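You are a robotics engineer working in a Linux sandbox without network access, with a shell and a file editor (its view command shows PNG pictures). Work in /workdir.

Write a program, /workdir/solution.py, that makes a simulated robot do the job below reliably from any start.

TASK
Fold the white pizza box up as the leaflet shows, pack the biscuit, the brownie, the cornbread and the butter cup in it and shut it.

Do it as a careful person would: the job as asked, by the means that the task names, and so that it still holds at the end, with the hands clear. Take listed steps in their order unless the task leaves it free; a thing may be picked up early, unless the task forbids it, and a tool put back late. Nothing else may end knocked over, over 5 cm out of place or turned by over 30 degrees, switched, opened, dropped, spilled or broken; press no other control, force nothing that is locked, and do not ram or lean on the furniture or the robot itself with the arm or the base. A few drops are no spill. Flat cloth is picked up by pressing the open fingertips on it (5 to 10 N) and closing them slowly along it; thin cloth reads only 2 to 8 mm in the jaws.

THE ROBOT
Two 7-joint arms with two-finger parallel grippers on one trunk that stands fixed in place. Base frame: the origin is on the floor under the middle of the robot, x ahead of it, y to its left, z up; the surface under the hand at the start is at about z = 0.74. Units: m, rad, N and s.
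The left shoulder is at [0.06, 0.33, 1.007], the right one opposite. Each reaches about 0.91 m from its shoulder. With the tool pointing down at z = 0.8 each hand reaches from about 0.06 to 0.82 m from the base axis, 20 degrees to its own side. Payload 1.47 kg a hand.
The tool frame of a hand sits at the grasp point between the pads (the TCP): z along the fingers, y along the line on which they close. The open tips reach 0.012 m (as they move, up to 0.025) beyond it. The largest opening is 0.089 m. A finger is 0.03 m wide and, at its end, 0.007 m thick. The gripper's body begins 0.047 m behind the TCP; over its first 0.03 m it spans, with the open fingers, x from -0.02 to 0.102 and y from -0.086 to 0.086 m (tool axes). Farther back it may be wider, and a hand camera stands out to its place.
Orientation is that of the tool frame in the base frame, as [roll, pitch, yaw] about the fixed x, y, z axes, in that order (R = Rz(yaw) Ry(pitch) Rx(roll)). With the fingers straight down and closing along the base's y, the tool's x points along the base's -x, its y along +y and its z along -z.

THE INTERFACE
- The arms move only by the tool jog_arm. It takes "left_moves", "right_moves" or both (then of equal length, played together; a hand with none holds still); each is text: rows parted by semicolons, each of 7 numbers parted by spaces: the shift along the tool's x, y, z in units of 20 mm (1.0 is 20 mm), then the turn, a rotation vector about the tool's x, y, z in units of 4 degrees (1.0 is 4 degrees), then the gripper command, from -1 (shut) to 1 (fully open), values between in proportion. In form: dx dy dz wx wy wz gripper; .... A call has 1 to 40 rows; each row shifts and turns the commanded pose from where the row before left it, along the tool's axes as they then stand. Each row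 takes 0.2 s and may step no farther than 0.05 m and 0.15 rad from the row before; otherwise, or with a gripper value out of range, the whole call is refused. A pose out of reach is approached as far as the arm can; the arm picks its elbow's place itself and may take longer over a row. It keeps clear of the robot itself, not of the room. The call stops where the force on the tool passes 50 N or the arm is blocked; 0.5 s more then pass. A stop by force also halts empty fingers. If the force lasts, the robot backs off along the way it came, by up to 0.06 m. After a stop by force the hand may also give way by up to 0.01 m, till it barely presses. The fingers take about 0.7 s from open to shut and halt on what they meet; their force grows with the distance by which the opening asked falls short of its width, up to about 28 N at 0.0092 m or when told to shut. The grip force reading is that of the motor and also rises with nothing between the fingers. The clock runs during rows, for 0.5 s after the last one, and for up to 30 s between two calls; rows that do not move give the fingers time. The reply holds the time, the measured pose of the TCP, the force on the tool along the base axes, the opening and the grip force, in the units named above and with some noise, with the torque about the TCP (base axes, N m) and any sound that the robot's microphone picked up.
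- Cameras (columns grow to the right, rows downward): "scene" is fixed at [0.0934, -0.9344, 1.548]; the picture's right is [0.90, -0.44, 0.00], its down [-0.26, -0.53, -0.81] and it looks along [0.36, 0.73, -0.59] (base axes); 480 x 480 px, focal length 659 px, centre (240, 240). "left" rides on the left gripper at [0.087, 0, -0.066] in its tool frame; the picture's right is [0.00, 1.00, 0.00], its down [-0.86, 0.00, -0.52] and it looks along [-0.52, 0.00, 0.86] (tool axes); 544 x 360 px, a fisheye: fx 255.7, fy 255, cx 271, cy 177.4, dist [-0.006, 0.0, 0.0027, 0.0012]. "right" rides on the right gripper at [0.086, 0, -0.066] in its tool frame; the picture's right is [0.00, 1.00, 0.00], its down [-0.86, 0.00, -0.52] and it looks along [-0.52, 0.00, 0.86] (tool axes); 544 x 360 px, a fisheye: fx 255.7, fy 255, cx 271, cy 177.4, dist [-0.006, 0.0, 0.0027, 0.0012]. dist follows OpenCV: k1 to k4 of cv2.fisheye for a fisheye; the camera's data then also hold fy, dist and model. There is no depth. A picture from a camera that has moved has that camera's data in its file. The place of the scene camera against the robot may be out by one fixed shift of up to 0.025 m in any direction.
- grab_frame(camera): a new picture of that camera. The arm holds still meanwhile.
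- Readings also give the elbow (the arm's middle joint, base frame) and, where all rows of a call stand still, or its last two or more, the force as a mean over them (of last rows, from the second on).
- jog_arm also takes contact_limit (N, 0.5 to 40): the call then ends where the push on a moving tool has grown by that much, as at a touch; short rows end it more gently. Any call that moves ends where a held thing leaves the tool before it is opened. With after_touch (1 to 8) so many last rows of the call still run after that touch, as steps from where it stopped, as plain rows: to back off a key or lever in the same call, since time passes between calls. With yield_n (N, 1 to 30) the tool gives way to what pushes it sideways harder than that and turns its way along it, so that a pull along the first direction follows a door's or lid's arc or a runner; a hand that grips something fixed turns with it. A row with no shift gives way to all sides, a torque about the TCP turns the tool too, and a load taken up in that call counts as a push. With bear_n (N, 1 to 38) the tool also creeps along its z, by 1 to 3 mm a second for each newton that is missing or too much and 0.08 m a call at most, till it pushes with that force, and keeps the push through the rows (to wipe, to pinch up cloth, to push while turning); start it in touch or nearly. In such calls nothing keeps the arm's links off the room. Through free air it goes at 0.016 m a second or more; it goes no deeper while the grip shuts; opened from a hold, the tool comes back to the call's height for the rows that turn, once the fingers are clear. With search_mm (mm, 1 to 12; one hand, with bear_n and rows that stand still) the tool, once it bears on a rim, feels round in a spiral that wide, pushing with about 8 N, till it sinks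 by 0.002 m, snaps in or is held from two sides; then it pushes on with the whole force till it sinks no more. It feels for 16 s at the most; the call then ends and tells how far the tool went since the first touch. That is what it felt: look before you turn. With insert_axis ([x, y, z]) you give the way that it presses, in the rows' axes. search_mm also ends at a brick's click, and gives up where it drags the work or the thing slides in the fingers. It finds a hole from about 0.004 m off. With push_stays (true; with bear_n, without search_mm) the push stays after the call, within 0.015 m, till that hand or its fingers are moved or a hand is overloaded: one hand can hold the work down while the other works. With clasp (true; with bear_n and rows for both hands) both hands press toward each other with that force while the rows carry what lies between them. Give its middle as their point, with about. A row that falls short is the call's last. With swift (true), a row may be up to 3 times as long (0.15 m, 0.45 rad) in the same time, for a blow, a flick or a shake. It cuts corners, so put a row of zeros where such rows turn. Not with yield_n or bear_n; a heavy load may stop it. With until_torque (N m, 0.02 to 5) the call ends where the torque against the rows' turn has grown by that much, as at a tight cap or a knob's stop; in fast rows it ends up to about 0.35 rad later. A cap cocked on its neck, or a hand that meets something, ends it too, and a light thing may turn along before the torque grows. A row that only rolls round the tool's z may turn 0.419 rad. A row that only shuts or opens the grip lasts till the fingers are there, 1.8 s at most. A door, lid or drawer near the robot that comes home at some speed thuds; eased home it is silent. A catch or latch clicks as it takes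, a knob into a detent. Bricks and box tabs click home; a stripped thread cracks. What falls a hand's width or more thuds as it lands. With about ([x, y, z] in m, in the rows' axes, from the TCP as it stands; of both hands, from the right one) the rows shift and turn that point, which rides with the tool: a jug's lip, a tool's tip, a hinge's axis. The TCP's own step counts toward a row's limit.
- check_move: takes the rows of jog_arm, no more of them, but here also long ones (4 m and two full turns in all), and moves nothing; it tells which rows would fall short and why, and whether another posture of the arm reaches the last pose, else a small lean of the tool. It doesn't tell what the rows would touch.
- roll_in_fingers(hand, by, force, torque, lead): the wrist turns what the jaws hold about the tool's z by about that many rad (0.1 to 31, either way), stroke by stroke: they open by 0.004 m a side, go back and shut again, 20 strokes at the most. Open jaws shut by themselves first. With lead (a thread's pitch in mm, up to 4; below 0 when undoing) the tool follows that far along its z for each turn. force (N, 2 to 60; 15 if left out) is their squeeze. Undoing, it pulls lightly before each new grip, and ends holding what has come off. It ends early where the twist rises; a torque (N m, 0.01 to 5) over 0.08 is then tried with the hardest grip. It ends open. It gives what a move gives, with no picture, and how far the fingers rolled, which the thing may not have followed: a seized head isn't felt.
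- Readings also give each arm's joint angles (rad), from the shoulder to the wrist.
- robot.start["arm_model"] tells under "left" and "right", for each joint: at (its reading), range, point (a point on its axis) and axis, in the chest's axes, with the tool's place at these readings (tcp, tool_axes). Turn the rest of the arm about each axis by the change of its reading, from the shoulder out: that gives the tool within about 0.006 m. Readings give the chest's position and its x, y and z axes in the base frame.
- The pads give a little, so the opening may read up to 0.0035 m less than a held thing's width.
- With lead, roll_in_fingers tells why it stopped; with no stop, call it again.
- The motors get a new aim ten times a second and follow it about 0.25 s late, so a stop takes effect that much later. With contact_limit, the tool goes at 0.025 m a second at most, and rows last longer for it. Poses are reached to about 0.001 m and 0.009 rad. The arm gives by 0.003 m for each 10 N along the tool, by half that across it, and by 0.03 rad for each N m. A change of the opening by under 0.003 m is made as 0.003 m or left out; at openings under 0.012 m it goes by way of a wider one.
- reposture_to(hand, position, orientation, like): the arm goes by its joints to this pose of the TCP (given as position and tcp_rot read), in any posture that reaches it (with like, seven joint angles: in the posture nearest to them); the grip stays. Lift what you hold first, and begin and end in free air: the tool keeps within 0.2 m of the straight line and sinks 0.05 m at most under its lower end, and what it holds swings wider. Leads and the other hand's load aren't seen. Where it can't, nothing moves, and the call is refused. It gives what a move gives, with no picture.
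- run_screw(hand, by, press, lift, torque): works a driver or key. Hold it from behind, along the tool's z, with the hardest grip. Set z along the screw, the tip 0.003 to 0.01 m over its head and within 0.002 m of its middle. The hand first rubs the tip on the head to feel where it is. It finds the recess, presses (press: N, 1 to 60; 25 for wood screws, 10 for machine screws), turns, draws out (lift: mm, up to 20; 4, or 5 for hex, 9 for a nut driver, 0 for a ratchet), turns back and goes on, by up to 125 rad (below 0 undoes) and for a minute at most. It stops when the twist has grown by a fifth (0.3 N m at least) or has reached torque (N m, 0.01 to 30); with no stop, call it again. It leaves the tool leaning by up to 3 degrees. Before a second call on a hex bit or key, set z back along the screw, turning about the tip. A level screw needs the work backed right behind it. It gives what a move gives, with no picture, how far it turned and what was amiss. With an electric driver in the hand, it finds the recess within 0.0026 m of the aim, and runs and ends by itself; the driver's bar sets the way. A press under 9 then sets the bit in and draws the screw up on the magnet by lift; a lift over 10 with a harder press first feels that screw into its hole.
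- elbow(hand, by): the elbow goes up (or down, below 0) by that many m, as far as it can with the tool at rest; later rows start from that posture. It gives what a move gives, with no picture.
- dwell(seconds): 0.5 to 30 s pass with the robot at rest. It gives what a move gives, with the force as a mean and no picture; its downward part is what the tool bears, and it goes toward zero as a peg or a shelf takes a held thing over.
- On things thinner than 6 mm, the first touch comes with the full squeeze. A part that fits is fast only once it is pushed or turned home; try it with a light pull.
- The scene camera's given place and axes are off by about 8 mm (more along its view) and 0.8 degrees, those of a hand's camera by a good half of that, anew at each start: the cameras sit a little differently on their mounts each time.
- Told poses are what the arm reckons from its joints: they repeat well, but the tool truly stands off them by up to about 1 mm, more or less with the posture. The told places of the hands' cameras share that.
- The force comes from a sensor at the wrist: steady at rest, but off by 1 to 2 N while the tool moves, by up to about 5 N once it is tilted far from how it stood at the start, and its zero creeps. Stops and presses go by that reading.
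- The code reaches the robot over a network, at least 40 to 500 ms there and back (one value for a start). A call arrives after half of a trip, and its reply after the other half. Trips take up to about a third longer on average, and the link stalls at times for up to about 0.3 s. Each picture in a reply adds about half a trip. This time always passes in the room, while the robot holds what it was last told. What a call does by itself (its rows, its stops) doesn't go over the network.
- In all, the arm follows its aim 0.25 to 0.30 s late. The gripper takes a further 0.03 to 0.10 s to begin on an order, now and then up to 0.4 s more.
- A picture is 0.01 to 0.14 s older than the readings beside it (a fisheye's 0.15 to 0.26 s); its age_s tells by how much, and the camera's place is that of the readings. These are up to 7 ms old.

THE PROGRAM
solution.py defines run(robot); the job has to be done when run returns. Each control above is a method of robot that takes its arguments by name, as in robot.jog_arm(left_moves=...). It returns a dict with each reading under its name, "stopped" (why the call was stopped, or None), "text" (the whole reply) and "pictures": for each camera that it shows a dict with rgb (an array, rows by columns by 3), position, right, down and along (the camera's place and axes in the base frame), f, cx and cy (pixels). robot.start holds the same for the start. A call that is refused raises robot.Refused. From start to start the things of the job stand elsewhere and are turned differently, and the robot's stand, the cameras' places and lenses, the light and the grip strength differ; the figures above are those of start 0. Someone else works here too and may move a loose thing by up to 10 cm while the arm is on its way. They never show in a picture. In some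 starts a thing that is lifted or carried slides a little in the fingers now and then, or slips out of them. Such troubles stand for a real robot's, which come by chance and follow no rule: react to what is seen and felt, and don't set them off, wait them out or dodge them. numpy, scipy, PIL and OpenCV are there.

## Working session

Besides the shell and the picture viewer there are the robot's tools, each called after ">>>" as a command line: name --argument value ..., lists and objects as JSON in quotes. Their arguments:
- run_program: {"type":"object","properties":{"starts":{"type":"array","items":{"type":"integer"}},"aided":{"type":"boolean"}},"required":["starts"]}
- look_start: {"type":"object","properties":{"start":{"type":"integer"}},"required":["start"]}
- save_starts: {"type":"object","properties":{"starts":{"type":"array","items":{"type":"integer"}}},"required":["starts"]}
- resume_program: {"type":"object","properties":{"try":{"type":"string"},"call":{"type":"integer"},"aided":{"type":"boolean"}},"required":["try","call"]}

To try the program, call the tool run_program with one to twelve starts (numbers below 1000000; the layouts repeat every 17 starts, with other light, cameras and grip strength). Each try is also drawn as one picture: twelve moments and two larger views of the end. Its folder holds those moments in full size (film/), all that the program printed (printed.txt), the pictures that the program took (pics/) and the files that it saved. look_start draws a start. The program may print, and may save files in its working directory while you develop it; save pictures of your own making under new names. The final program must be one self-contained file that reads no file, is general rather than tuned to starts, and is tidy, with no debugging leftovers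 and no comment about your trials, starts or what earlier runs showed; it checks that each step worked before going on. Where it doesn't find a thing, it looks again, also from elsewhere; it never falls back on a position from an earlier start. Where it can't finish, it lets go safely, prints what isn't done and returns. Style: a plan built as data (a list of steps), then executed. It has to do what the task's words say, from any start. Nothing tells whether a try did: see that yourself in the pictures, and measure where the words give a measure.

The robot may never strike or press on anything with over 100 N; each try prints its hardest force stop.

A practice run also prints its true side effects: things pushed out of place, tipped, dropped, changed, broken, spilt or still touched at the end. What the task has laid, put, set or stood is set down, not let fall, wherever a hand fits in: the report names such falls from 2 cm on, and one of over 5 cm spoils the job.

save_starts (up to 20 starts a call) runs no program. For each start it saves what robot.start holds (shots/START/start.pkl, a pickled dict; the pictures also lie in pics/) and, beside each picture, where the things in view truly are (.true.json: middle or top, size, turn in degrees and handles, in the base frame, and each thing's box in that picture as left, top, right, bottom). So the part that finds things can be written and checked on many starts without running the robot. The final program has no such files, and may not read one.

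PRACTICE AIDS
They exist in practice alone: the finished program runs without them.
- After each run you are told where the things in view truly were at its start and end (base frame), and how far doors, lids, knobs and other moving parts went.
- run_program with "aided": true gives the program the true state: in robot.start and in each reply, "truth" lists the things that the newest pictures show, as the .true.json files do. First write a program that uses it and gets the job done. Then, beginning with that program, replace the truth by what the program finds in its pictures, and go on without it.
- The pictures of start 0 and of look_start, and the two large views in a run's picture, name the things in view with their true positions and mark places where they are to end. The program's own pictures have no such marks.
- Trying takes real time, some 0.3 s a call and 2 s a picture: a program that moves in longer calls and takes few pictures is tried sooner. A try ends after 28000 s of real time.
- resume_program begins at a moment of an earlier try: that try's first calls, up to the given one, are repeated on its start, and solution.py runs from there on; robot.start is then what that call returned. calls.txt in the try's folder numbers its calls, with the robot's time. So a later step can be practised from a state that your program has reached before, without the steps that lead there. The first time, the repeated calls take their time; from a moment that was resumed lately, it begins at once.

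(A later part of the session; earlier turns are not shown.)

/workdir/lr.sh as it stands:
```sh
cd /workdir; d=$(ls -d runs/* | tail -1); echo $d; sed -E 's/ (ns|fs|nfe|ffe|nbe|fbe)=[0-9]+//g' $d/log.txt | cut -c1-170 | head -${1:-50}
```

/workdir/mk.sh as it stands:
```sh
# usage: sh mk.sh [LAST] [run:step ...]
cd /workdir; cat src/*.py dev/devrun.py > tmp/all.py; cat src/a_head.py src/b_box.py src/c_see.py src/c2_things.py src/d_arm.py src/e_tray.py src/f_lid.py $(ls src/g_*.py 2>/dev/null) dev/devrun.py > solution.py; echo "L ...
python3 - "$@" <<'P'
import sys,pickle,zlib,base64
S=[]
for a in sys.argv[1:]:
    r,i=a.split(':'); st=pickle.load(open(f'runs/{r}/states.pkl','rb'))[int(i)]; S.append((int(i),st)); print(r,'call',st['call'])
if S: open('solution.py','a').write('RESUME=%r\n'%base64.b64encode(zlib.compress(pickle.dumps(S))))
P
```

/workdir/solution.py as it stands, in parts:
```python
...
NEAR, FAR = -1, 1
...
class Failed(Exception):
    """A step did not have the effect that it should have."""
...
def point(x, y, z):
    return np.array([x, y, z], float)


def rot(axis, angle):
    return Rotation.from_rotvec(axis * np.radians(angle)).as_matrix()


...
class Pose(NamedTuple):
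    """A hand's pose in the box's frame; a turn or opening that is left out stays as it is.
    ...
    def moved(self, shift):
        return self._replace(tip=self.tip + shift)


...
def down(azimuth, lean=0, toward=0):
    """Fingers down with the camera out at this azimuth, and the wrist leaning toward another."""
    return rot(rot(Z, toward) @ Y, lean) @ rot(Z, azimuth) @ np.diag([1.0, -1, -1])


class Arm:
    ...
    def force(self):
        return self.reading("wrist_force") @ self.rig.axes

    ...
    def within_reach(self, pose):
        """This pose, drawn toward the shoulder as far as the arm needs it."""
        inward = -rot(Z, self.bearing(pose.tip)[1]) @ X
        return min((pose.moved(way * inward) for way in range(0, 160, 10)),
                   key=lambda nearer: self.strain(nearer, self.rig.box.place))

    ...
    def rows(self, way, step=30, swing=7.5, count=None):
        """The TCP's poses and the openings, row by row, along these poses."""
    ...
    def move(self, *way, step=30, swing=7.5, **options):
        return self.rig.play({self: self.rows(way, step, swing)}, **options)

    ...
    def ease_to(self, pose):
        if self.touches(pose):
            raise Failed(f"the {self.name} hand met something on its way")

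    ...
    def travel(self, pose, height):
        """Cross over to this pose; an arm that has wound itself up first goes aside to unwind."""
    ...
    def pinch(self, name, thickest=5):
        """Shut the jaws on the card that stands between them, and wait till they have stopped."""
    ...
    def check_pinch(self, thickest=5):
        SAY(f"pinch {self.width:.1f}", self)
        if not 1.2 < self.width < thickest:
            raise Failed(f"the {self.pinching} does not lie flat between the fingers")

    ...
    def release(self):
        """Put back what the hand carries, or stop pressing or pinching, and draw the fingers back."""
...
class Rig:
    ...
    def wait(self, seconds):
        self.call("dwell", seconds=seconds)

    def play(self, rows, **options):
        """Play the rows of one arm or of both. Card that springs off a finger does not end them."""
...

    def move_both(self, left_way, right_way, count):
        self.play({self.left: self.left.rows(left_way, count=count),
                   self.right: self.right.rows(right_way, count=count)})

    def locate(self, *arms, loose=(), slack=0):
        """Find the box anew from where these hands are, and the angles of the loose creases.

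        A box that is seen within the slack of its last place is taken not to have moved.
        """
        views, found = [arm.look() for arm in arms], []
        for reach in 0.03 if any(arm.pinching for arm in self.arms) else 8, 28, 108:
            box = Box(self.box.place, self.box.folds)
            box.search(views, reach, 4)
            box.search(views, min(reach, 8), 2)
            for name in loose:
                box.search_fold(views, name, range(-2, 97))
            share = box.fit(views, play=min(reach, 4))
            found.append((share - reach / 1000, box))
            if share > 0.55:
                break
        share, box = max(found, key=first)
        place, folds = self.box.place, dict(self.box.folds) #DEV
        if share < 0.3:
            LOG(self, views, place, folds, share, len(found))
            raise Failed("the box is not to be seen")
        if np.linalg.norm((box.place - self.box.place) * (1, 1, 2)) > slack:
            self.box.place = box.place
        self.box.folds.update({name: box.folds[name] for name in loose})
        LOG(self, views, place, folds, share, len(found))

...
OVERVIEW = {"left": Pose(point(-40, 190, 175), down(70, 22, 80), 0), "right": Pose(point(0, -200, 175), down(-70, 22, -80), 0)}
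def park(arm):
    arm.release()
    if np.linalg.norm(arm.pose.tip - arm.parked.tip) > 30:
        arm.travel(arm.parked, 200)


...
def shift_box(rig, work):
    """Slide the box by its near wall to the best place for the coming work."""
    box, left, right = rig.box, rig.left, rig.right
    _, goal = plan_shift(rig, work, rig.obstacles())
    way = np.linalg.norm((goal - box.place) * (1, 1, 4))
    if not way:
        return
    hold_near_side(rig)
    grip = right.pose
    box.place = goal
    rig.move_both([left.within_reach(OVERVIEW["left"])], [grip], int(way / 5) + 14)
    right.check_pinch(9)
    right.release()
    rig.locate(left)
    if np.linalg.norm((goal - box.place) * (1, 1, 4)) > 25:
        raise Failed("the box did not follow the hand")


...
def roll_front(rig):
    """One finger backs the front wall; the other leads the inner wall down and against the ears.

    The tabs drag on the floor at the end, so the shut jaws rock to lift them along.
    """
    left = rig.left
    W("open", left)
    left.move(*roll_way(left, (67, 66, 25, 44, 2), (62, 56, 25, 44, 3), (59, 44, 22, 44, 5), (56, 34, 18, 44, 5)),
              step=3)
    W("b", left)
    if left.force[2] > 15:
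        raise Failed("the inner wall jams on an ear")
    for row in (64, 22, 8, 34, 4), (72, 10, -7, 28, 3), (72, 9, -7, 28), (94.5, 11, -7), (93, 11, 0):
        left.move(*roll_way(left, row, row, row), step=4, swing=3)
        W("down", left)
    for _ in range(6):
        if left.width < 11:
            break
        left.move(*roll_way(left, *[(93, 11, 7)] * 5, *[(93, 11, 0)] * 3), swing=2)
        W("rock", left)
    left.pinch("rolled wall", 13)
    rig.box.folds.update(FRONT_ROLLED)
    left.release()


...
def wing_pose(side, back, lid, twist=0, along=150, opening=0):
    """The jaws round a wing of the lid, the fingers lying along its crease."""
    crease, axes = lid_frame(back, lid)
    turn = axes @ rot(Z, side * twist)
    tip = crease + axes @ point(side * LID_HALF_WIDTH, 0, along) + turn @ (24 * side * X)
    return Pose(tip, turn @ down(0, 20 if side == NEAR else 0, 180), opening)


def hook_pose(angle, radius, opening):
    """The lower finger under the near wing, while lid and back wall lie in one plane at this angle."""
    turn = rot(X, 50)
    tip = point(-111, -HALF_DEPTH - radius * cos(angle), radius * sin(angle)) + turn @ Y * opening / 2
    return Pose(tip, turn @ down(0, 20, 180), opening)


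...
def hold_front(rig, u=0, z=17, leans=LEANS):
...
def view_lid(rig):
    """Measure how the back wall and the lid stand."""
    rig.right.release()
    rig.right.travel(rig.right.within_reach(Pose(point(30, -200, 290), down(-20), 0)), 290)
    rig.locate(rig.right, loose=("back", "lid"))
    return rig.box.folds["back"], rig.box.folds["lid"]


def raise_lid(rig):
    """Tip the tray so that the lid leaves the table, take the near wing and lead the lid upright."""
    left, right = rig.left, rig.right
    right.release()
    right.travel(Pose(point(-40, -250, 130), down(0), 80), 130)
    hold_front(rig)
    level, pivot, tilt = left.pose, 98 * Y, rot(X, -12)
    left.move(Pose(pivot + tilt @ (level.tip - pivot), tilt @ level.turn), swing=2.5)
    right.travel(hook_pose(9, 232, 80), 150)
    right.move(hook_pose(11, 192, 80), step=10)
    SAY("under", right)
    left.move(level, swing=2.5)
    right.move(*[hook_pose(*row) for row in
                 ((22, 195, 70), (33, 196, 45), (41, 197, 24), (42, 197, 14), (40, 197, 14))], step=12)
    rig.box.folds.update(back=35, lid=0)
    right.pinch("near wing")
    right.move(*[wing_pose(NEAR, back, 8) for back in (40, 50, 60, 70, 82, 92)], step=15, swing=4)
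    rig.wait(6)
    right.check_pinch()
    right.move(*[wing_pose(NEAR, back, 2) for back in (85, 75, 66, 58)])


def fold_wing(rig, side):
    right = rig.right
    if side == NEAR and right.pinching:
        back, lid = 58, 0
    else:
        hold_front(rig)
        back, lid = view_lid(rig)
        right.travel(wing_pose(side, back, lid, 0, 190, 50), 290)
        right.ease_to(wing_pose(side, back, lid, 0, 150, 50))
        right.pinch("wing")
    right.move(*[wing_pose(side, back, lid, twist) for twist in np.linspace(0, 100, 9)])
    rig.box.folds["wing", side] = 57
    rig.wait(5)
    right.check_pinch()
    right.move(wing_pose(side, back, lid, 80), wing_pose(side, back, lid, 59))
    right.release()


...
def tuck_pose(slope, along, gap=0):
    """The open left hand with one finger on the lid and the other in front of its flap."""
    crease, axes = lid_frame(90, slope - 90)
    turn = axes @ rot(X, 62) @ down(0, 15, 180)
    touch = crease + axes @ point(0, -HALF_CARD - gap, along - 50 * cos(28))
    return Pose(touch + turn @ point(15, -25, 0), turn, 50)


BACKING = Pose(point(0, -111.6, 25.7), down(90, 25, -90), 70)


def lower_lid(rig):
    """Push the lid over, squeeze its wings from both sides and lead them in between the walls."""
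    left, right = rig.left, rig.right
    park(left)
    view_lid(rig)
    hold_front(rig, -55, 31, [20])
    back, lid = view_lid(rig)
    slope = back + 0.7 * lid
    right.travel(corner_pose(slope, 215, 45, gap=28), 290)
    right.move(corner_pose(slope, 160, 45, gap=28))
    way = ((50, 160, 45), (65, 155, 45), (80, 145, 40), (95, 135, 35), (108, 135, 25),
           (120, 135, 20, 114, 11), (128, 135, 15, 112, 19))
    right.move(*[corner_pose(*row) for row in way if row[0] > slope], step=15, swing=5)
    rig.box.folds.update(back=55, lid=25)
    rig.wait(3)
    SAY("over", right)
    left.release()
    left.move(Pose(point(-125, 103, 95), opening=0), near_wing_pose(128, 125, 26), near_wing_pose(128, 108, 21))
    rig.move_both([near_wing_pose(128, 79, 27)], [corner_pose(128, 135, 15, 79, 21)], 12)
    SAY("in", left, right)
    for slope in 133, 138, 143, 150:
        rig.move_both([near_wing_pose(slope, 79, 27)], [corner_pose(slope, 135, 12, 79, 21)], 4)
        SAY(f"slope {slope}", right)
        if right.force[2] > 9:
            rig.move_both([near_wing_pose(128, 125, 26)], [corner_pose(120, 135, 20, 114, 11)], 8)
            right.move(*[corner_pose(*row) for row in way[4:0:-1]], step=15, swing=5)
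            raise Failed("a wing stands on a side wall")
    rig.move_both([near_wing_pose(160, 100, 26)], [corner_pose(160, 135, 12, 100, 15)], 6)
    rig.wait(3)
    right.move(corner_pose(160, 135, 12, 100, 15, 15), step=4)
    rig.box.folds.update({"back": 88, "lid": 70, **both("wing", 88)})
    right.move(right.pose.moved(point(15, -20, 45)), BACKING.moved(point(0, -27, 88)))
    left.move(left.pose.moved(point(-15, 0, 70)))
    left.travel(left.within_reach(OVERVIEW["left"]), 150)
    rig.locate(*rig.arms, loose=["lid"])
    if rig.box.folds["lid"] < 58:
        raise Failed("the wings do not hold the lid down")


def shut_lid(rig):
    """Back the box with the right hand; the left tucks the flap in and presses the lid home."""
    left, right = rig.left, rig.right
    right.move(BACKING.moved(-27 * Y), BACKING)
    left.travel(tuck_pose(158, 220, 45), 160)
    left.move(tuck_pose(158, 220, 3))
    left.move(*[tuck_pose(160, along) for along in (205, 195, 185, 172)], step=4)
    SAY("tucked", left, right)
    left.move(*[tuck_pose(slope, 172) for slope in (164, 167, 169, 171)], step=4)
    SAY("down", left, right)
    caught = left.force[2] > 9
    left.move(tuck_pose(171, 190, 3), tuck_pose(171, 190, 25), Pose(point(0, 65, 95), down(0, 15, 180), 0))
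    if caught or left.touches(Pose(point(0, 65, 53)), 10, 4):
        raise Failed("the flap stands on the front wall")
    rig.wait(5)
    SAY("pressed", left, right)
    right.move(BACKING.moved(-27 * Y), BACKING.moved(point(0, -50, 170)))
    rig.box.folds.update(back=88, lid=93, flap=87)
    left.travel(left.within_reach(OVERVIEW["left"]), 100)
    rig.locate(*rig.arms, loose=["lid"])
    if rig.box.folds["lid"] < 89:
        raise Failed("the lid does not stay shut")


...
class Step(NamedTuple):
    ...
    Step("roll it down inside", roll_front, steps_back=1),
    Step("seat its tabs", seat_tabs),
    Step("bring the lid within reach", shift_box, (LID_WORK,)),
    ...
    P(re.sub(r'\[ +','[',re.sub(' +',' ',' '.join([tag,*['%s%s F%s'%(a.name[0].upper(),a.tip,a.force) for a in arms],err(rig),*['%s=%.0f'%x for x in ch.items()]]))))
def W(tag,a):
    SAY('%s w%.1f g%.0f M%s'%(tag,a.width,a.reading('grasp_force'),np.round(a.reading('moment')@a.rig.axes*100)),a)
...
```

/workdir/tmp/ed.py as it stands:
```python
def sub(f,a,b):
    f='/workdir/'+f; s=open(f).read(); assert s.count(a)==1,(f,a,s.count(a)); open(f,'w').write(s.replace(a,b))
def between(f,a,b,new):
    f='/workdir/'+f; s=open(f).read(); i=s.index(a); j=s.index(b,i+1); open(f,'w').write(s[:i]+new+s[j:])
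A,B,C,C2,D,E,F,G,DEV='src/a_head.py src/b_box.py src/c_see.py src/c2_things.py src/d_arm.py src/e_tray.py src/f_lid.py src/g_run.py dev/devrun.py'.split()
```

>>> resume_program --try "056_start27" --call 150 --aided true

```text
start 27: the program ran to its end; ended at 425 s after 34 calls; force stops 0; side effects: pie box right side is still touched; picture: runs/059_start27/film.png
truly, at the start (base frame, m): white pizza box middle [0.62, -0.101, 0.741], turned -178.0 degrees; biscuit middle [0.494, 0.133, 0.752], turned 109.0 degrees; white pizza box inside top [0.62, -0.103, 0.743], turned -178.0 degrees; brownie middle [0.57, 0.14, 0.751], turned -98.0 degrees; cornbread middle [0.708, 0.151, 0.752], turned -53.0 degrees; butter cup middle [0.812, 0.116, 0.75], turned 121.0 degrees; white pizza box right side middle [0.504, -0.105, 0.741], turned to 0.0 degrees (shut 90.0, open 0.0); white pizza box right back ear middle [0.508, -0.226, 0.741], turned to 0.0 degrees (shut 90.0, open 0.0); white pizza box right front ear middle [0.5, 0.017, 0.741], turned to -0.0 degrees (shut 90.0, open 0.0); white pizza box back wall middle [0.624, -0.222, 0.741], turned to -0.0 degrees (shut 90.0, open 0.0); white pizza box right lid wing middle [0.522, -0.344, 0.741], turned to 0.0 degrees (shut 90.0, open 0.0); white pizza box front wall middle [0.615, 0.019, 0.741], turned to -0.0 degrees (shut 90.0, open 0.0); white pizza box lid middle [0.628, -0.337, 0.741], turned to 0.0 degrees (shut 90.0, open 0.0); white pizza box wall top middle [0.614, 0.047, 0.741], turned to -0.0 degrees (shut 90.0, open 0.0); white pizza box inner wall middle [0.613, 0.074, 0.741], turned to 0.0 degrees (shut 90.0, open 0.0); white pizza box left side middle [0.735, -0.097, 0.741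], turned to 0.0 degrees (shut 90.0, open 0.0)
truly, at the end (base frame, m): white pizza box middle [0.568, -0.134, 0.742], turned 174.0 degrees; biscuit middle [0.494, 0.133, 0.752], turned 109.0 degrees; white pizza box inside top [0.568, -0.136, 0.743], turned 174.0 degrees; brownie middle [0.57, 0.14, 0.751], turned -98.0 degrees; cornbread middle [0.708, 0.151, 0.752], turned -53.0 degrees; butter cup middle [0.812, 0.116, 0.75], turned 121.0 degrees; white pizza box wall top middle [0.578, -0.041, 0.79], turned to 80.9 degrees (shut 90.0, open 0.0); white pizza box right side middle [0.477, -0.125, 0.766], turned to 89.6 degrees (shut 90.0, open 0.0); white pizza box right back ear middle [0.494, -0.22, 0.766], turned to 90.1 degrees (shut 90.0, open 0.0); white pizza box inner wall middle [0.577, -0.045, 0.767], turned to 98.2 degrees (shut 90.0, open 0.0); white pizza box front wall middle [0.578, -0.038, 0.766], turned to 89.5 degrees (shut 90.0, open 0.0); white pizza box left front ear middle [0.64, -0.047, 0.766], turned to 89.6 degrees (shut 90.0, open 0.0); white pizza box right front ear middle [0.516, -0.035, 0.766], turned to 89.6 degrees (shut 90.0, open 0.0); white pizza box back wall middle [0.556, -0.254, 0.742], turned to -0.0 degrees (shut 90.0, open 0.0); white pizza box left side middle [0.66, -0.143, 0.766], turned to 88.7 degrees (shut 90.0, open 0.0); white pizza box left back ear middle [0.623, -0.235, 0.766], turned to 86.5 degrees (shut 90.0, open 0.0)
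truly, parts that move: white pizza box right side turns from 90 (shut) to 0 (open) degrees: 0 at the start, 0 to 90 on the way, 89.6 at the end; white pizza box right back ear turns from 90 (shut) to 0 (open) degrees: 0 at the start, 0 to 90.2 on the way, 90.1 at the end; white pizza box right front ear turns from 90 (shut) to 0 (open) degrees: -0 at the start, -0 to 90.9 on the way, 89.6 at the end; white pizza box back wall turns from 90 (shut) to 0 (open) degrees: -0 at the start, -0.1 to -0 on the way, -0 at the end; white pizza box right lid wing turns from 90 (shut) to 0 (open) degrees: 0 at the start, 0 to 0 on the way, 0 at the end; white pizza box front wall turns from 90 (shut) to 0 (open) degrees: -0 at the start, -0 to 90.7 on the way, 89.5 at the end; white pizza box lid turns from 90 (shut) to 0 (open) degrees: 0 at the start, 0 to 0 on the way, 0 at the end; white pizza box wall top turns from 90 (shut) to 0 (open) degrees: -0 at the start, -0 to 97.2 on the way, 80.9 at the end
```

```bash
sh /workdir/lr.sh | tail -n +6
```

```text
#11 roll it down inside call 165 t=394 -1,39,-10,28 -53,64,-25,-56
open w44.8 g0 M[-4. -1. -2.] L[9.4 93.5 64.3] F[-0.3 -0.2 1.1] e[2.1 -3.6 -0.6] fw=79 wt=64 iw=4
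b w45.2 g2 M[-10. -13. 6.] L[7.7 77.4 26.1] F[0.5 -1.5 3.2] e[2. -2.6 -0.6] fw=88 wt=96 iw=22
   !! LT6
down w34.9 g1 M[-3. -12. -5.] L[8.1 80.4 18.5] F[-2.3 -2.3 3.3] e[1.9 -1.6 -0.6] iw=42
   !! LT4
down w29.5 g3 M[1. -6. -3.] L[9.5 87.1 11.8] F[-2.2 -0.4 3.2] e[1.9 -1.6 -0.6] iw=61
down w29.5 g2 M[-0. -8. -7.] L[10.6 86.3 12. ] F[-1.8 0.3 2.4] e[2. -2.6 -0.6]
down w12.5 g20 M[-65. 7. -12.] L[10.2 93.5 13.4] F[-1.9 -0.7 3.5] e[1.9 -1.6 -0.6] fw=90 wt=70 iw=110
down w9.7 g15 M[4. -12. -7.] L[9.6 92.6 12.9] F[-1.7 -1.7 2.8] e[1.8 -0.6 -0.6]
pinch 9.7 L[9.6 92.6 12.9] F[-1.6 -1.7 2.6] e[1.8 -0.6 -0.6]
#12 seat its tabs call 177 t=415 18,24,-19,40 -53,64,-25,-56
   !! heard: click, click
seat L[8.8 91.6 51.4] F[3.5 -2.6 14.7] e[1.9 -1.6 -0.6] wt=81 iw=98
END e[1.9 -1.6 -0.6]
last e[1.9 -1.6 -0.6]
```

```bash
cd /workdir && python3 - <<'P'
exec(open('tmp/ed.py').read())
sub(E,'(72, 10, -7, 28, 3), (72, 9, -7, 28), (94.5','(72, 9, -7, 28, 2), (94.5')
sub(DEV,'def W(tag,a):','''FORCE={}; _n={}; _say=SAY
def SAY(tag,*arms):
    _say(tag,*arms); k=tag.split()[0]; _n[k]=_n.get(k,0)+1
    if _n[k] in FORCE.get(k,()): raise Failed('forced')
def W(tag,a):''')
P
sh mk.sh 13 056_start27:10; echo "FORCE={'down':(1,3)}" >> solution.py
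```

```text
056_start27 call 150
```

>>> resume_program --try "056_start27" --call 150 --aided true

```text
start 27: the program ran to its end; ended at 541 s after 84 calls; force stops 0; side effects: pie box right side is still touched; picture: runs/060_start27/film.png
truly, at the start (base frame, m): white pizza box middle [0.62, -0.101, 0.741], turned -178.0 degrees; biscuit middle [0.494, 0.133, 0.752], turned 109.0 degrees; white pizza box inside top [0.62, -0.103, 0.743], turned -178.0 degrees; brownie middle [0.57, 0.14, 0.751], turned -98.0 degrees; cornbread middle [0.708, 0.151, 0.752], turned -53.0 degrees; butter cup middle [0.812, 0.116, 0.75], turned 121.0 degrees; white pizza box right side middle [0.504, -0.105, 0.741], turned to 0.0 degrees (shut 90.0, open 0.0); white pizza box right back ear middle [0.508, -0.226, 0.741], turned to 0.0 degrees (shut 90.0, open 0.0); white pizza box right front ear middle [0.5, 0.017, 0.741], turned to -0.0 degrees (shut 90.0, open 0.0); white pizza box back wall middle [0.624, -0.222, 0.741], turned to -0.0 degrees (shut 90.0, open 0.0); white pizza box right lid wing middle [0.522, -0.344, 0.741], turned to 0.0 degrees (shut 90.0, open 0.0); white pizza box front wall middle [0.615, 0.019, 0.741], turned to -0.0 degrees (shut 90.0, open 0.0); white pizza box lid middle [0.628, -0.337, 0.741], turned to 0.0 degrees (shut 90.0, open 0.0); white pizza box wall top middle [0.614, 0.047, 0.741], turned to -0.0 degrees (shut 90.0, open 0.0); white pizza box inner wall middle [0.613, 0.074, 0.741], turned to 0.0 degrees (shut 90.0, open 0.0); white pizza box left side middle [0.735, -0.097, 0.741], turned to 0.0 degrees (shut 90.0, open 0.0)
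truly, at the end (base frame, m): white pizza box middle [0.575, -0.135, 0.742], turned 173.0 degrees; biscuit middle [0.494, 0.133, 0.752], turned 109.0 degrees; white pizza box inside top [0.575, -0.137, 0.743], turned 173.0 degrees; brownie middle [0.57, 0.14, 0.751], turned -98.0 degrees; cornbread middle [0.708, 0.151, 0.752], turned -53.0 degrees; butter cup middle [0.812, 0.116, 0.75], turned 121.0 degrees; white pizza box wall top middle [0.586, -0.042, 0.79], turned to 82.2 degrees (shut 90.0, open 0.0); white pizza box right side middle [0.484, -0.124, 0.766], turned to 89.7 degrees (shut 90.0, open 0.0); white pizza box right back ear middle [0.5, -0.22, 0.766], turned to 90.1 degrees (shut 90.0, open 0.0); white pizza box inner wall middle [0.586, -0.046, 0.767], turned to 96.8 degrees (shut 90.0, open 0.0); white pizza box front wall middle [0.586, -0.039, 0.766], turned to 89.4 degrees (shut 90.0, open 0.0); white pizza box left front ear middle [0.648, -0.05, 0.766], turned to 89.6 degrees (shut 90.0, open 0.0); white pizza box right front ear middle [0.524, -0.035, 0.766], turned to 89.6 degrees (shut 90.0, open 0.0); white pizza box back wall middle [0.56, -0.255, 0.742], turned to 0.0 degrees (shut 90.0, open 0.0); white pizza box left side middle [0.666, -0.146, 0.766], turned to 88.8 degrees (shut 90.0, open 0.0); white pizza box left back ear middle [0.628, -0.237, 0.766], turned to 86.4 degrees (shut 90.0, open 0.0)
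truly, parts that move: white pizza box right side turns from 90 (shut) to 0 (open) degrees: 0 at the start, 0 to 90.1 on the way, 89.7 at the end; white pizza box right back ear turns from 90 (shut) to 0 (open) degrees: 0 at the start, 0 to 90.2 on the way, 90.1 at the end; white pizza box right front ear turns from 90 (shut) to 0 (open) degrees: -0 at the start, -0 to 90.2 on the way, 89.6 at the end; white pizza box back wall turns from 90 (shut) to 0 (open) degrees: -0 at the start, -0.1 to 1.2 on the way, 0 at the end; white pizza box right lid wing turns from 90 (shut) to 0 (open) degrees: 0 at the start, 0 to 1.4 on the way, 1.4 at the end; white pizza box front wall turns from 90 (shut) to 0 (open) degrees: -0 at the start, -0 to 90.6 on the way, 89.4 at the end; white pizza box lid turns from 90 (shut) to 0 (open) degrees: 0 at the start, 0 to 0.1 on the way, 0.1 at the end; white pizza box wall top turns from 90 (shut) to 0 (open) degrees: -0 at the start, -0 to 97.5 on the way, 82.2 at the end
Could not roll it down inside: forced.
Could not roll it down inside: forced.
```

```bash
sh /workdir/lr.sh 70 | tail -n +6
```

```text
#11 roll it down inside call 165 t=394 -1,39,-10,28 -53,63,-26,-55
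open w44.8 g0 M[-4. -1. -2.] L[10.5 93.8 64.4] F[-0.7 -0.3 1.3] e[1.9 -1.6 -0.6] fw=78 wt=65 iw=4
b w45.2 g1 M[-2. -17. 4.] L[8.8 78.2 26. ] F[-0.1 -0.6 3.8] e[0.9 -1.7 -0.6] fw=88 wt=98 iw=21
   !! LT6
down w34.9 g1 M[-4. -6. -1.] L[8.5 81. 18.7] F[-0.6 -2.3 3.3] e[0.8 -0.7 -0.6] iw=41
FAIL forced [('roll_front', 1264), ('W', 1763), ('SAY', 1761)]
at L[8.5 81. 18.7] F[-0.6 -2.3 3.3] R[-90.8 -34.8 14.6] F[-0.2 0.8 1.1] e[0.8 -0.7 -0.6]
[array([ 13.,  48.,  28.,  85., -18.,  48.,  38.]), array([-53.,  33.,  63., 140., -26.,  22., -55.])]
unwound [-92.8 31.1 97.7 29.6 -18.5 -29.7 18.2] R[-110.9 -279.4 269.6] F[-0.5 -0. 0.1] e[1.9 -1.6 -0.6]
#10 bend it over the ears call 181 t=426 -11,-0,0,-11 -11,-0,0,-11
 loc 0.67 1 ns~70 fw~37 e[-0.2 -1. 0.1] fw=50 wt=56 iw=20
pinch 2.8 R[-90.4 -34.6 14.6] F[-0.9 -0.3 3. ] e[1.8 -0.8 0.1] fw=49
#11 roll it down inside call 191 t=452 5,26,29,-5 12,5,43,-105
open w44.0 g0 M[-12. 3. -7.] L[9.7 90.3 53.2] F[-0.8 -0.2 0.6] e[1.9 -1.8 0.1] fw=73 wt=64
b w44.0 g1 M[-4. -10. 2.] L[8.9 77.3 25.1] F[-0.6 -0.4 2.3] e[1.9 -1.8 0.1] fw=86 wt=88 iw=34
   !! LT5
down w34.9 g2 M[-1. -11. 0.] L[8.2 80.5 18.4] F[-2. -1. 2.9] e[1.8 -0.8 0.1] fw=88 wt=97 iw=42
down w29.5 g3 M[1. -6. -4.] L[10.3 86.8 12.5] F[-0.5 -0.3 4.2] e[1.9 -1.8 0.1] iw=61
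FAIL forced [('roll_front', 1264), ('W', 1763), ('SAY', 1761)]
at L[10.3 86.8 12.5] F[-0.5 -0.3 4.2] R[-90.5 -34.7 14.4] F[0.1 -0.8 0. ] e[1.9 -1.8 0.1]
[array([39., 51., -2., 73., -6., 60., 35.]), array([  12.,   13.,    5.,  138.,   43.,   26., -105.])]
   !! LT3
#10 bend it over the ears call 207 t=483 -10,-1,-0,-10 -13,2,1,-11
 loc 0.54 3 ns~70 fw~37 iw~15 e[-2.6 -0.2 0.8] fw=50 wt=57 iw=31
pinch 2.8 R[-91. -35.3 14.4] F[-0.8 -0.6 2.7] e[0.5 -0.8 -0.2] fw=49
#11 roll it down inside call 217 t=514 4,27,26,-4 10,7,41,-103
open w44.8 g1 M[-7. -5. 1.] L[9.9 91.5 52.2] F[-0.3 0.6 -1.9] e[1.6 -1.7 -0.2] fw=70 wt=60
b w44.8 g1 M[-2. -11. 2.] L[8.9 78.7 24.6] F[-0.9 -0.8 1.3] e[1.6 -1.7 -0.2] fw=84 wt=80 iw=45
   !! LT6
down w34.0 g1 M[-1. -8. -1.] L[8.3 81.6 17.2] F[-1.3 -1.4 1.4] e[1.5 -0.7 -0.2] fw=88 wt=90 iw=52
down w30.0 g2 M[-2. -8. -5.] L[10.2 87.2 11.3] F[-2.3 0.9 4.2] e[1.6 -1.7 -0.2] wt=97 iw=62
down w12.7 g20 M[-63. -16. -4.] L[10.2 94.2 12.8] F[-2.8 -0.6 3.3] e[1.5 -0.7 -0.2] fw=90 wt=71 iw=109
down w9.2 g15 M[3. -8. -5.] L[9.9 93. 11.9] F[-1.8 -1. 2.6] e[1.5 -0.7 -0.2]
pinch 9.2 L[9.9 92.9 11.9] F[-1.6 -1.1 2.8] e[1.5 -0.7 -0.2]
#12 seat its tabs call 227 t=531 33,3,-2,29 10,7,41,-103
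   !! heard: click, click
seat L[9.2 91.4 51.7] F[4.3 -2.5 14.6] e[1.5 -0.7 -0.2] wt=81 iw=98
END e[1.5 -0.7 -0.2]
last e[1.5 -0.7 -0.2]
```

```bash
cd /workdir && python3 - <<'P'
exec(open('tmp/ed.py').read())
between(D,'    def move_both(','    def locate(','''    def move_both(self, left_pose, right_pose, count):
        """Move both hands at once, in this many rows or more."""
        ways = {self.left: [left_pose], self.right: [right_pose]}
        count = max(count, *[len(arm.rows(way)) for arm, way in ways.items()])
        self.play({arm: arm.rows(way, count=count) for arm, way in ways.items()})

''')
sub(E,'rig.move_both([left.within_reach(OVERVIEW["left"])], [grip], int(way / 5) + 14)','rig.move_both(left.within_reach(OVERVIEW["left"]), grip, int(way / 5) + 4)')
import re
s=open(F).read(); s=re.sub(r'move_both\(\[(.*?)\], \[(.*?)\], ',r'move_both(\1, \2, ',s); open(F,'w').write(s)
between(F,'def raise_lid(rig):','    right.move(*[wing_pose(side, back, lid, twist)','''def take_wing(right, side, back, lid):
    right.travel(wing_pose(side, back, lid, 0, 190, 50), 290)
    right.ease_to(wing_pose(side, back, lid, 0, 150, 50))
    right.pinch("wing")


def hook_lid(rig):
    """Tip the tray so that the lid leaves the table, slip a finger under the near wing and take it."""
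    left, right = rig.left, rig.right
    right.release()
    right.travel(Pose(point(-40, -250, 130), down(0), 80), 130)
    hold_front(rig)
    level, pivot, tilt = left.pose, 98 * Y, rot(X, -12)
    left.move(Pose(pivot + tilt @ (level.tip - pivot), tilt @ level.turn), swing=2.5)
    right.travel(hook_pose(9, 232, 80), 150)
    right.move(hook_pose(11, 192, 80), step=10)
    SAY("under", right)
    left.move(level, swing=2.5)
    right.move(*[hook_pose(*row) for row in
                 ((22, 195, 70), (33, 196, 45), (41, 197, 24), (42, 197, 14), (40, 197, 14))], step=12)
    rig.box.folds.update(back=10, lid=0)
    right.pinch("wing")
    SAY("hooked")


def raise_lid(rig):
    """Lead the lid upright by its near wing, so that the back wall stays raised."""
    right = rig.right
    if "back" in rig.box.folds and view_lid(rig)[0] > 15:
        hold_front(rig)
        take_wing(right, NEAR, *view_lid(rig))
    else:
        hook_lid(rig)
    right.move(*[wing_pose(NEAR, back, 8) for back in (40, 50, 60, 70, 82, 92)], step=15, swing=4)
    rig.box.folds.update(back=35, lid=0)
    rig.wait(6)
    right.check_pinch()
    right.move(*[wing_pose(NEAR, back, 2) for back in (85, 75, 66, 58)])
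    SAY("raised")


def fold_wing(rig, side):
    """Take the wing between the jaws and twist it well past square."""
    right = rig.right
    if side == NEAR and right.pinching:
        back, lid = 58, 0
    else:
        hold_front(rig)
        back, lid = view_lid(rig)
        take_wing(right, side, back, lid)
''')
sub(F,'''    park(left)
    view_lid(rig)
''','''    park(left)
    if view_lid(rig)[1] > LID_LOWERED:
        return
''')
sub(F,'down(90, 25, -90), 70)\n','down(90, 25, -90), 70)\nLID_LOWERED, LID_SHUT = 58, 89\n')
between(F,'''    left.travel(left.within_reach(OVERVIEW["left"]), 150)
''','    left.travel(tuck_pose(158, 220, 45)','''

def watch_lid(rig, offset):
    """Measure the lowered lid's angle from in front, and from so far off the place behind the box."""
    rig.right.travel(BACKING.moved(offset), 110)
    rig.left.travel(rig.left.within_reach(OVERVIEW["left"]), 150)
    rig.locate(*rig.arms, loose=["lid"])
    return rig.box.folds["lid"]


def shut_lid(rig):
    """Back the box with the right hand; the left tucks the flap in and presses the lid home."""
    left, right = rig.left, rig.right
    if watch_lid(rig, point(0, -27, 88)) < LID_LOWERED:
        raise Failed("the wings do not hold the lid down")
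    right.move(BACKING.moved(-27 * Y), BACKING)
''')
between(F,'''    right.move(BACKING.moved(-27 * Y), BACKING.moved(point(0, -50''','        raise Failed("the lid does not stay','''    right.move(BACKING.moved(-27 * Y))
    rig.box.folds.update(back=88, lid=93, flap=87)
    if watch_lid(rig, point(0, -50, 170)) < LID_SHUT:
''')
sub(F,'SAY("down", left, right)','SAY("lowered", left, right)')
sub(F,'    if caught or left','    SAY("caught")\n    if caught or left')
sub(F,'if right.force[2] > 9:','if right.force[2] > 9 or FAKE("wing"):')
sub(G,'Step("seat its tabs", seat_tabs)','Step("seat its tabs", seat_tabs, steps_back=2)')
sub(DEV,'def W(tag,a):','''def FAKE(k):
    _n[k]=_n.get(k,0)+1; return _n[k] in FORCE.get(k,())
def W(tag,a):''')
P
sh mk.sh 99 056_start27:10; echo "FORCE={'hooked':(1,),'raised':(1,),'wing':(2,),'caught':(1,),'pressed':(1,)}" >> solution.py
```

```text
056_start27 call 150
```

>>> resume_program --try "056_start27" --call 150 --aided true

```text
start 27: the program ran to its end; ended at 1337 s after 389 calls; force stops 0; side effects: none; picture: runs/061_start27/film.png
truly, at the start (base frame, m): white pizza box middle [0.62, -0.101, 0.741], turned -178.0 degrees; biscuit middle [0.494, 0.133, 0.752], turned 109.0 degrees; white pizza box inside top [0.62, -0.103, 0.743], turned -178.0 degrees; brownie middle [0.57, 0.14, 0.751], turned -98.0 degrees; cornbread middle [0.708, 0.151, 0.752], turned -53.0 degrees; butter cup middle [0.812, 0.116, 0.75], turned 121.0 degrees; white pizza box right side middle [0.504, -0.105, 0.741], turned to 0.0 degrees (shut 90.0, open 0.0); white pizza box right back ear middle [0.508, -0.226, 0.741], turned to 0.0 degrees (shut 90.0, open 0.0); white pizza box right front ear middle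 [0.5, 0.017, 0.741], turned to -0.0 degrees (shut 90.0, open 0.0); white pizza box back wall middle [0.624, -0.222, 0.741], turned to -0.0 degrees (shut 90.0, open 0.0); white pizza box right lid wing middle [0.522, -0.344, 0.741], turned to 0.0 degrees (shut 90.0, open 0.0); white pizza box front wall middle [0.615, 0.019, 0.741], turned to -0.0 degrees (shut 90.0, open 0.0); white pizza box lid middle [0.628, -0.337, 0.741], turned to 0.0 degrees (shut 90.0, open 0.0); white pizza box wall top middle [0.614, 0.047, 0.741], turned to -0.0 degrees (shut 90.0, open 0.0); white pizza box inner wall middle [0.613, 0.074, 0.741], turned to 0.0 degrees (shut 90.0, open 0.0); white pizza box left side middle [0.735, -0.097, 0.741], turned to 0.0 degrees (shut 90.0, open 0.0)
truly, at the end (base frame, m): white pizza box inside top [0.584, -0.096, 0.743], turned 167.0 degrees; thyme bunch middle [0.487, -0.621, 0.763], turned -142.0 degrees; sausage slice middle [0.616, 0.495, 0.745], turned 60.0 degrees; white pizza box back wall middle [0.563, -0.189, 0.766], turned to 88.4 degrees (shut 90.0, open 0.0); small jalapeno middle [0.559, -0.618, 0.764], turned -127.0 degrees; sausage slice middle [0.616, 0.575, 0.745], turned 10.0 degrees; small peeled onion middle [0.629, -0.601, 0.77], turned -90.0 degrees; small checkered board middle [0.553, -0.667, 0.747], turned -90.0 degrees; white pizza box lid middle [0.583, -0.1, 0.786], turned to 93.6 degrees (shut 90.0, open 0.0); scallion bunch middle [0.487, -0.715, 0.764], turned -128.0 degrees; small peeled onion middle [0.623, -0.667, 0.77], turned -50.0 degrees; white pizza box right lid wing middle [0.498, -0.079, 0.767], turned to 87.8 degrees (shut 90.0, open 0.0); white pizza box right side middle [0.495, -0.074, 0.766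], turned to 89.5 degrees (shut 90.0, open 0.0); small jalapeno middle [0.554, -0.716, 0.764], turned 37.0 degrees; pick block middle [0.753, 0.535, 0.754], turned 0.0 degrees
truly, parts that move: white pizza box right side turns from 90 (shut) to 0 (open) degrees: 0 at the start, 0 to 90.1 on the way, 89.5 at the end; white pizza box right back ear turns from 90 (shut) to 0 (open) degrees: 0 at the start, 0 to 90.2 on the way, 90 at the end; white pizza box right front ear turns from 90 (shut) to 0 (open) degrees: -0 at the start, -0 to 91.3 on the way, 89.6 at the end; white pizza box back wall turns from 90 (shut) to 0 (open) degrees: -0 at the start, -0.1 to 90.5 on the way, 88.4 at the end; white pizza box right lid wing turns from 90 (shut) to 0 (open) degrees: 0 at the start, -0.1 to 102.8 on the way, 87.8 at the end; white pizza box front wall turns from 90 (shut) to 0 (open) degrees: -0 at the start, -0 to 90.7 on the way, 89.5 at the end; white pizza box lid turns from 90 (shut) to 0 (open) degrees: 0 at the start, -2.3 to 93.6 on the way, 93.6 at the end; white pizza box wall top turns from 90 (shut) to 0 (open) degrees: -0 at the start, -0 to 97.3 on the way, 82.4 at the end
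Could not raise the back wall and the lid: forced.
Could not raise the back wall and the lid: forced.
Could not lower the lid with its wings inside: a wing stands on a side wall.
Could not tuck the flap in and press the lid shut: forced.
Could not tuck the flap in and press the lid shut: forced.
Could not tuck the flap in and press the lid shut: the wings do not hold the lid down.
Could not lower the lid with its wings inside: the box is not to be seen.
Could not lower the lid with its wings inside: the left hand met something on its way.
Could not lower the lid with its wings inside: the left hand met something on its way.
```

```bash
sh /workdir/lr.sh 300 | sed -n '/^#13 /,$p' | grep -v "^\[array\|^  food\|^held\|^   !! LT" | cut -c1-150
```

```text
#13 bring the lid within reach call 179 t=421 19,24,-19,40 -53,64,-25,-56
shift [0. 0. 0.] e[2. -2.6 -0.6]
#14 raise the back wall and the lid call 179 t=421 19,24,-19,40 -53,64,-25,-56
unwound [-79.9 29.3 81.9 31.4 -19.6 -40.1 16.2] R[-110.5 -279.4 270.5] F[-0.6 -0.1 0. ] e[2. -2.6 -0.6]
 loc 0.87 1 e[0.4 -1.9 0.1]
pinch 9.7 L[0.2 93. 18.1] F[-0.1 -0.6 2. ] e[1.3 -0.8 0.1]
under R[-111.4 -259.2 66.9] F[-0.1 -0.1 0.2] e[1.1 1.2 0.1]
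pinch 3.2 R[-111.7 -243.3 131.4] F[-0.5 -1.7 0.6] e[1.3 -0.8 0.1] lid=8
hooked e[1.3 -0.8 0.1]
FAIL forced [('raise_lid', 1380), ('hook_lid', 1370), ('SAY', 1788)]
at L[0.8 93.4 18.1] F[-0.6 0.9 2.6] R[-111.7 -243.3 131.4] F[-0.5 -1.7 0.6] e[1.3 -0.8 0.1]
#14 raise the back wall and the lid call 212 t=487 -11,0,0,-11 -12,1,0,-11
 loc 0.74 2 bw~10 lid~-4 e[0.3 0.1 0.6] bw=8 lid=-2
 loc 0.88 1 bw~10 lid~-4 e[0.2 -1.5 0.6]
pinch 9.7 L[-0.6 92.9 18. ] F[-0.4 -0.6 0.4] e[0. -0.5 0.6]
under R[-110.3 -259. 67.6] F[-0. -0.4 0.6] e[0.8 1.6 -0.4]
pinch 3.2 R[-110.7 -243. 132.5] F[-0.6 -2.3 0.3] e[0. -0.5 0.6] lid=7
hooked e[0. -0.5 0.6]
pinch 2.8 R[-109.7 -68.8 197.6] F[-1.3 -1.2 -0.7] e[1. -0.4 0.6] bw=90 lid=9
raised e[0.2 -1.5 0.6] lid=1
FAIL forced [('raise_lid', 1386), ('SAY', 1788)]
at L[-0.2 92.7 18.2] F[-0.6 -1.3 0.3] R[-110.6 -196.2 172.5] F[0.3 0.9 -0.2] e[0.2 -1.5 0.6]
#14 raise the back wall and the lid call 246 t=566 -10,-1,-0,-11 -12,1,0,-11
 loc 0.74 1 e[0.5 0.5 -0.1] bw=35 lid=-1
 loc 0.91 1 e[0. -1.3 0.1]
pinch 9.7 L[0.5 92.3 18. ] F[-1.7 0.2 2.4] e[-1. -1.5 0.1]
 loc 0.67 2 bw~36 lid~-3 e[0.4 0.4 0.2]
pinch 2.8 R[-111. -260.1 112.4] F[-1. -2.4 2. ] e[1.4 0.5 0.2]
pinch 2.8 R[-110.4 -66.6 197.4] F[-0.6 -0.4 4.3] e[1.4 0.5 0.2] bw=90 lid=11
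raised e[1.2 1.5 0.2] lid=3
#15 fold the near wing in call 265 t=624 21,17,-15,32 -3,-2,47,-25
pinch 3.2 R[-82.5 -181.7 181.5] F[-1.4 -2.1 3.3] e[1.2 1.5 0.2] nw=100
#16 fold the far wing in call 270 t=640 21,17,-15,32 -24,20,28,53
 loc 0.66 1 e[1.3 0.5 0.2] bw=37 lid=-1
pinch 2.8 R[111.1 -256.3 118.9] F[-0.3 -0. 0.5] e[0.4 0.4 0.2]
pinch 3.2 R[82.5 -242. 138. ] F[0.5 -1.1 1.1] e[0.4 0.4 0.2] nw=57 fwg=100 fl=-3
#17 fold the flap in call 282 t=673 21,17,-15,32 -53,34,32,-86
 loc 0.64 1 e[1.3 0.5 0.2] fwg=57
pinch 2.8 R[-19.3 -294.9 144.6] F[-0.3 -1.7 1.4] e[1.2 1.5 0.2] fl=0
pinch 2.8 R[-18.2 -275.1 146.3] F[-0.6 2. -0.8] e[0.4 0.4 0.2] wt=82 lid=1 fl=99
 loc 0.65 1 e[1.3 0.5 0.2] fl=57
#18 pack the biscuit call 296 t=712 21,17,-15,32 -29,34,-5,35
carry left cost 1 [-121. 228.9 4. ] [-39. 36. 6.8] lean 0 e[1.3 0.5 0.2]
grip 53.2 54.0 1.7 L[-120.6 229. 3. ] F[-0.7 -0.4 -0.2] e[1.3 0.5 0.2] lid=-1
 loc 0.68 1 e[1.3 0.5 0.2]
#19 pack the brownie call 316 t=748 20,26,-19,-4 -37,23,9,-19
carry right cost 5 [-46.8 246.8 4. ] [-39. -41. 6.8] lean 0 e[1.3 0.5 0.2]
grip 39.4 40.0 1.6 R[-46.1 246.9 3.7] F[-0.7 -0. -0.1] e[1.3 0.5 0.2]
 loc 0.67 1 e[1.3 0.5 0.2]
#20 pack the cornbread call 334 t=785 -13,2,1,-11 -10,33,-14,41
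carry left cost 19 [87.4 279.6 6.6] [42.3 36. 9.4] lean 10 e[1.3 0.5 0.2]
carry left cost 19 [91.6 277.2 6.6] [42.3 36. 9.4] lean 10 e[1.3 0.5 0.2]
grip 50.8 51.7 1.8 L[91.6 276.8 7.5] F[-0.6 -0.6 -0.3] e[1.3 0.5 0.2]
 loc 0.70 1 e[1.3 0.5 0.2]
#21 pack the butter cup call 358 t=830 36,2,-8,33 -27,14,5,-15
carry left cost 46 [204.3 259.9 11.5] [45.1 -47.1 14.3] lean 30 e[1.3 0.5 0.2]
grip 46.5 47.6 1.8 L[205. 259.7 11.6] F[-0.6 -0.7 -0.1] e[1.3 0.5 0.2]
 loc 0.72 1 e[1.3 0.5 0.2]
#22 lower the lid with its wings inside call 377 t=861 25,19,-12,-8 -27,14,5,-15
 loc 0.65 1 e[0.5 0.1 0.4]
 loc 0.92 1 e[0.1 -2.4 0.3]
pinch 9.7 L[-54.5 93.5 36.2] F[-0.7 -0.5 2.9] e[-0.2 -0.4 0.3]
 loc 0.63 1 e[-0.2 -0.4 0.3]
over R[75.3 -18.8 143.4] F[-0.3 -1. 0.4] e[0.7 0.8 0.3] lid=36
in L[-95. 3.5 134. ] F[-5.4 -0.9 0.8] R[45.6 -18.6 143. ] F[5.3 0.4 -0.3] e[1.5 1.9 0.3] bw=90 nw=103 fwg=101
slope 133 R[45.5 -10.5 136.2] F[4.2 0.2 0.9] e[2.3 3.1 0.3] lid=41
slope 138 R[45. -3.1 127.1] F[4.2 0.5 0.6] e[2.5 2.1 0.3] lid=46 fwg=103
FAIL a wing stands on a side wall [('lower_lid', 1619)]
at L[-138.7 3.8 133.9] F[-0.1 -0.5 -0.5] R[73.3 -194.9 173.9] F[0.4 -0. 0.4] e[0.3 2.7 -1.7] bw=48 lid=21 nw=59 fwg=59
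#22 lower the lid with its wings inside call 410 t=946 -10,-0,-0,-10 -10,-1,-0,-10
 loc 0.49 3 lid~21 e[-0.4 1. 0.2] bw=44
 loc 0.91 1 lid~21 e[0.3 -1.8 0.4]
pinch 9.7 L[-54.8 92.8 36.9] F[-1. -0.2 3.9] e[1.1 -0.7 -0.6] lid=20
 loc 0.59 1 e[1.1 -0.7 -0.6]
over R[74.6 -18.9 143.6] F[-0.2 -0.2 0.8] e[1.1 -0.7 0.4] lid=37
in L[-96.4 3.3 133.7] F[-6. -0.6 1.7] R[44.4 -18.8 142.5] F[4.7 0.5 -0.9] e[0.9 0.3 -0.6] bw=90 nw=101 fwg=103
slope 133 R[44.8 -10.9 136. ] F[4.4 0.4 0. ] e[1.9 0.5 -0.6] lid=41 fwg=105
slope 138 R[43.8 -3.6 126.8] F[4.5 0.2 0.5] e[2.1 -0.5 -0.6] lid=46 fwg=106
slope 143 R[43.6 3.2 116.9] F[3.8 0.4 0. ] e[2.1 -0.5 -0.6] lid=52 nw=98
slope 150 R[43.2 10.7 102.4] F[4.2 0.6 0.6] e[2.1 -0.5 -0.6] lid=58
#23 tuck the flap in and press the lid shut call 438 t=1026 -8,52,48,-9 -9,11,33,-101
 loc 0.52 3 bw~88 lid~73 e[1.1 -2.2 -0.3] lid=68 nw=87 fwg=87
tucked L[16. 51.6 96.1] F[-1. 3.9 2.1] R[-0.1 -112.3 26.3] F[-0.7 -3.2 0.2] e[0.7 -0.2 -0.3] lid=71 fl=106
lowered L[16.2 56.7 67.9] F[-0.1 3.5 1.3] R[-0. -112.3 26.3] F[-0.7 -3.3 0.4] e[0.7 -0.2 -0.3] lid=81 fl=109
caught e[-0.4 4.7 -0.3] bw=86 fl=90
FAIL forced [('shut_lid', 1650), ('SAY', 1788)]
at L[1.7 66.5 95.6] F[-0.5 -0.5 0.1] R[-0.2 -110.7 26.4] F[-0.4 -0.1 0.2] e[-0.4 4.7 -0.3]
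#22 lower the lid with its wings inside call 457 t=1079 -11,0,0,-11 -10,-1,-0,-11
 loc 0.59 1 bw~90 fl~57 
#23 tuck the flap in and press the lid shut call 459 t=1082 -11,0,0,-11 -6,10,-1,36
 loc 0.36 3 bw~90 fl~57 
tucked L[13.9 48.8 94.2] F[-0.4 -0.7 0.5] R[-0.1 -110.9 26.4] F[-0.7 -0.2 0.1] 
lowered L[14.4 54.9 66.2] F[-0.9 -0.9 1.3] R[-0. -110.9 26.4] F[-0.6 0.3 0.4] bw=89 lid=91
caught 
pressed L[0.5 65.3 54.3] F[-1.3 -0.3 2.9] R[0.2 -110.8 26.3] F[-0.7 0.3 0.1] fl=88
FAIL forced [('shut_lid', 1654), ('SAY', 1788)]
at L[0.5 65.3 54.3] F[-1.3 -0.3 2.9] R[0.2 -110.8 26.3] F[-0.7 0.3 0.1] 
#22 lower the lid with its wings inside call 480 t=1150 -10,-1,-0,-10 -11,0,0,-11
 loc 0.58 1 bw~19 lid~83 fl~57 
#23 tuck the flap in and press the lid shut call 482 t=1153 -10,-1,-0,-10 -6,11,-1,37
 loc 0.36 3 bw~19 lid~31 fl~57 
FAIL the wings do not hold the lid down [('shut_lid', 1640)]
at L[-44.9 195.1 175.8] F[0.1 -0.2 -0.6] R[-2.6 -133.3 113.5] F[-0.5 -0.3 0. ] 
#22 lower the lid with its wings inside call 495 t=1198 -10,-1,-0,-10 -11,0,0,-11
 loc 0.30 3 bw~19 lid~31 fl~57 
FAIL the box is not to be seen [('lower_lid', 1596), ('view_lid', 1344), ('locate', 864)]
at L[-262.1 454.1 270.7] F[-0.3 -0.2 0.1] R[30.4 -199.9 290.5] F[-1. -0.1 0.3] 
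#22 lower the lid with its wings inside call 506 t=1231 -10,-1,-0,-10 -11,-0,-0,-11
 loc 0.43 3 bw~39 lid~30 fl~57 
 loc 0.40 3 bw~39 lid~30 fl~57 
FAIL the left hand met something on its way [('lower_lid', 1598), ('hold_front', 1336), ('ease_to', 663)]
at L[-54. 91.7 50. ] F[-0.6 0.6 1.8] R[31.2 -209. 290.4] F[-0.8 -0.2 0.2] lid=93 fl=87
#22 lower the lid with its wings inside call 521 t=1285 -10,-1,0,-11 -11,-0,0,-11
 loc 0.42 3 bw~46 lid~24 fl~57 
 loc 0.41 3 bw~46 lid~24 fl~57 
FAIL the left hand met something on its way [('lower_lid', 1598), ('hold_front', 1336), ('ease_to', 663)]
at L[-54.6 92.7 49.9] F[-0.3 0.4 1. ] R[29.3 -199.1 289.8] F[-0.8 -0.2 0.1] 
END 
last 
```

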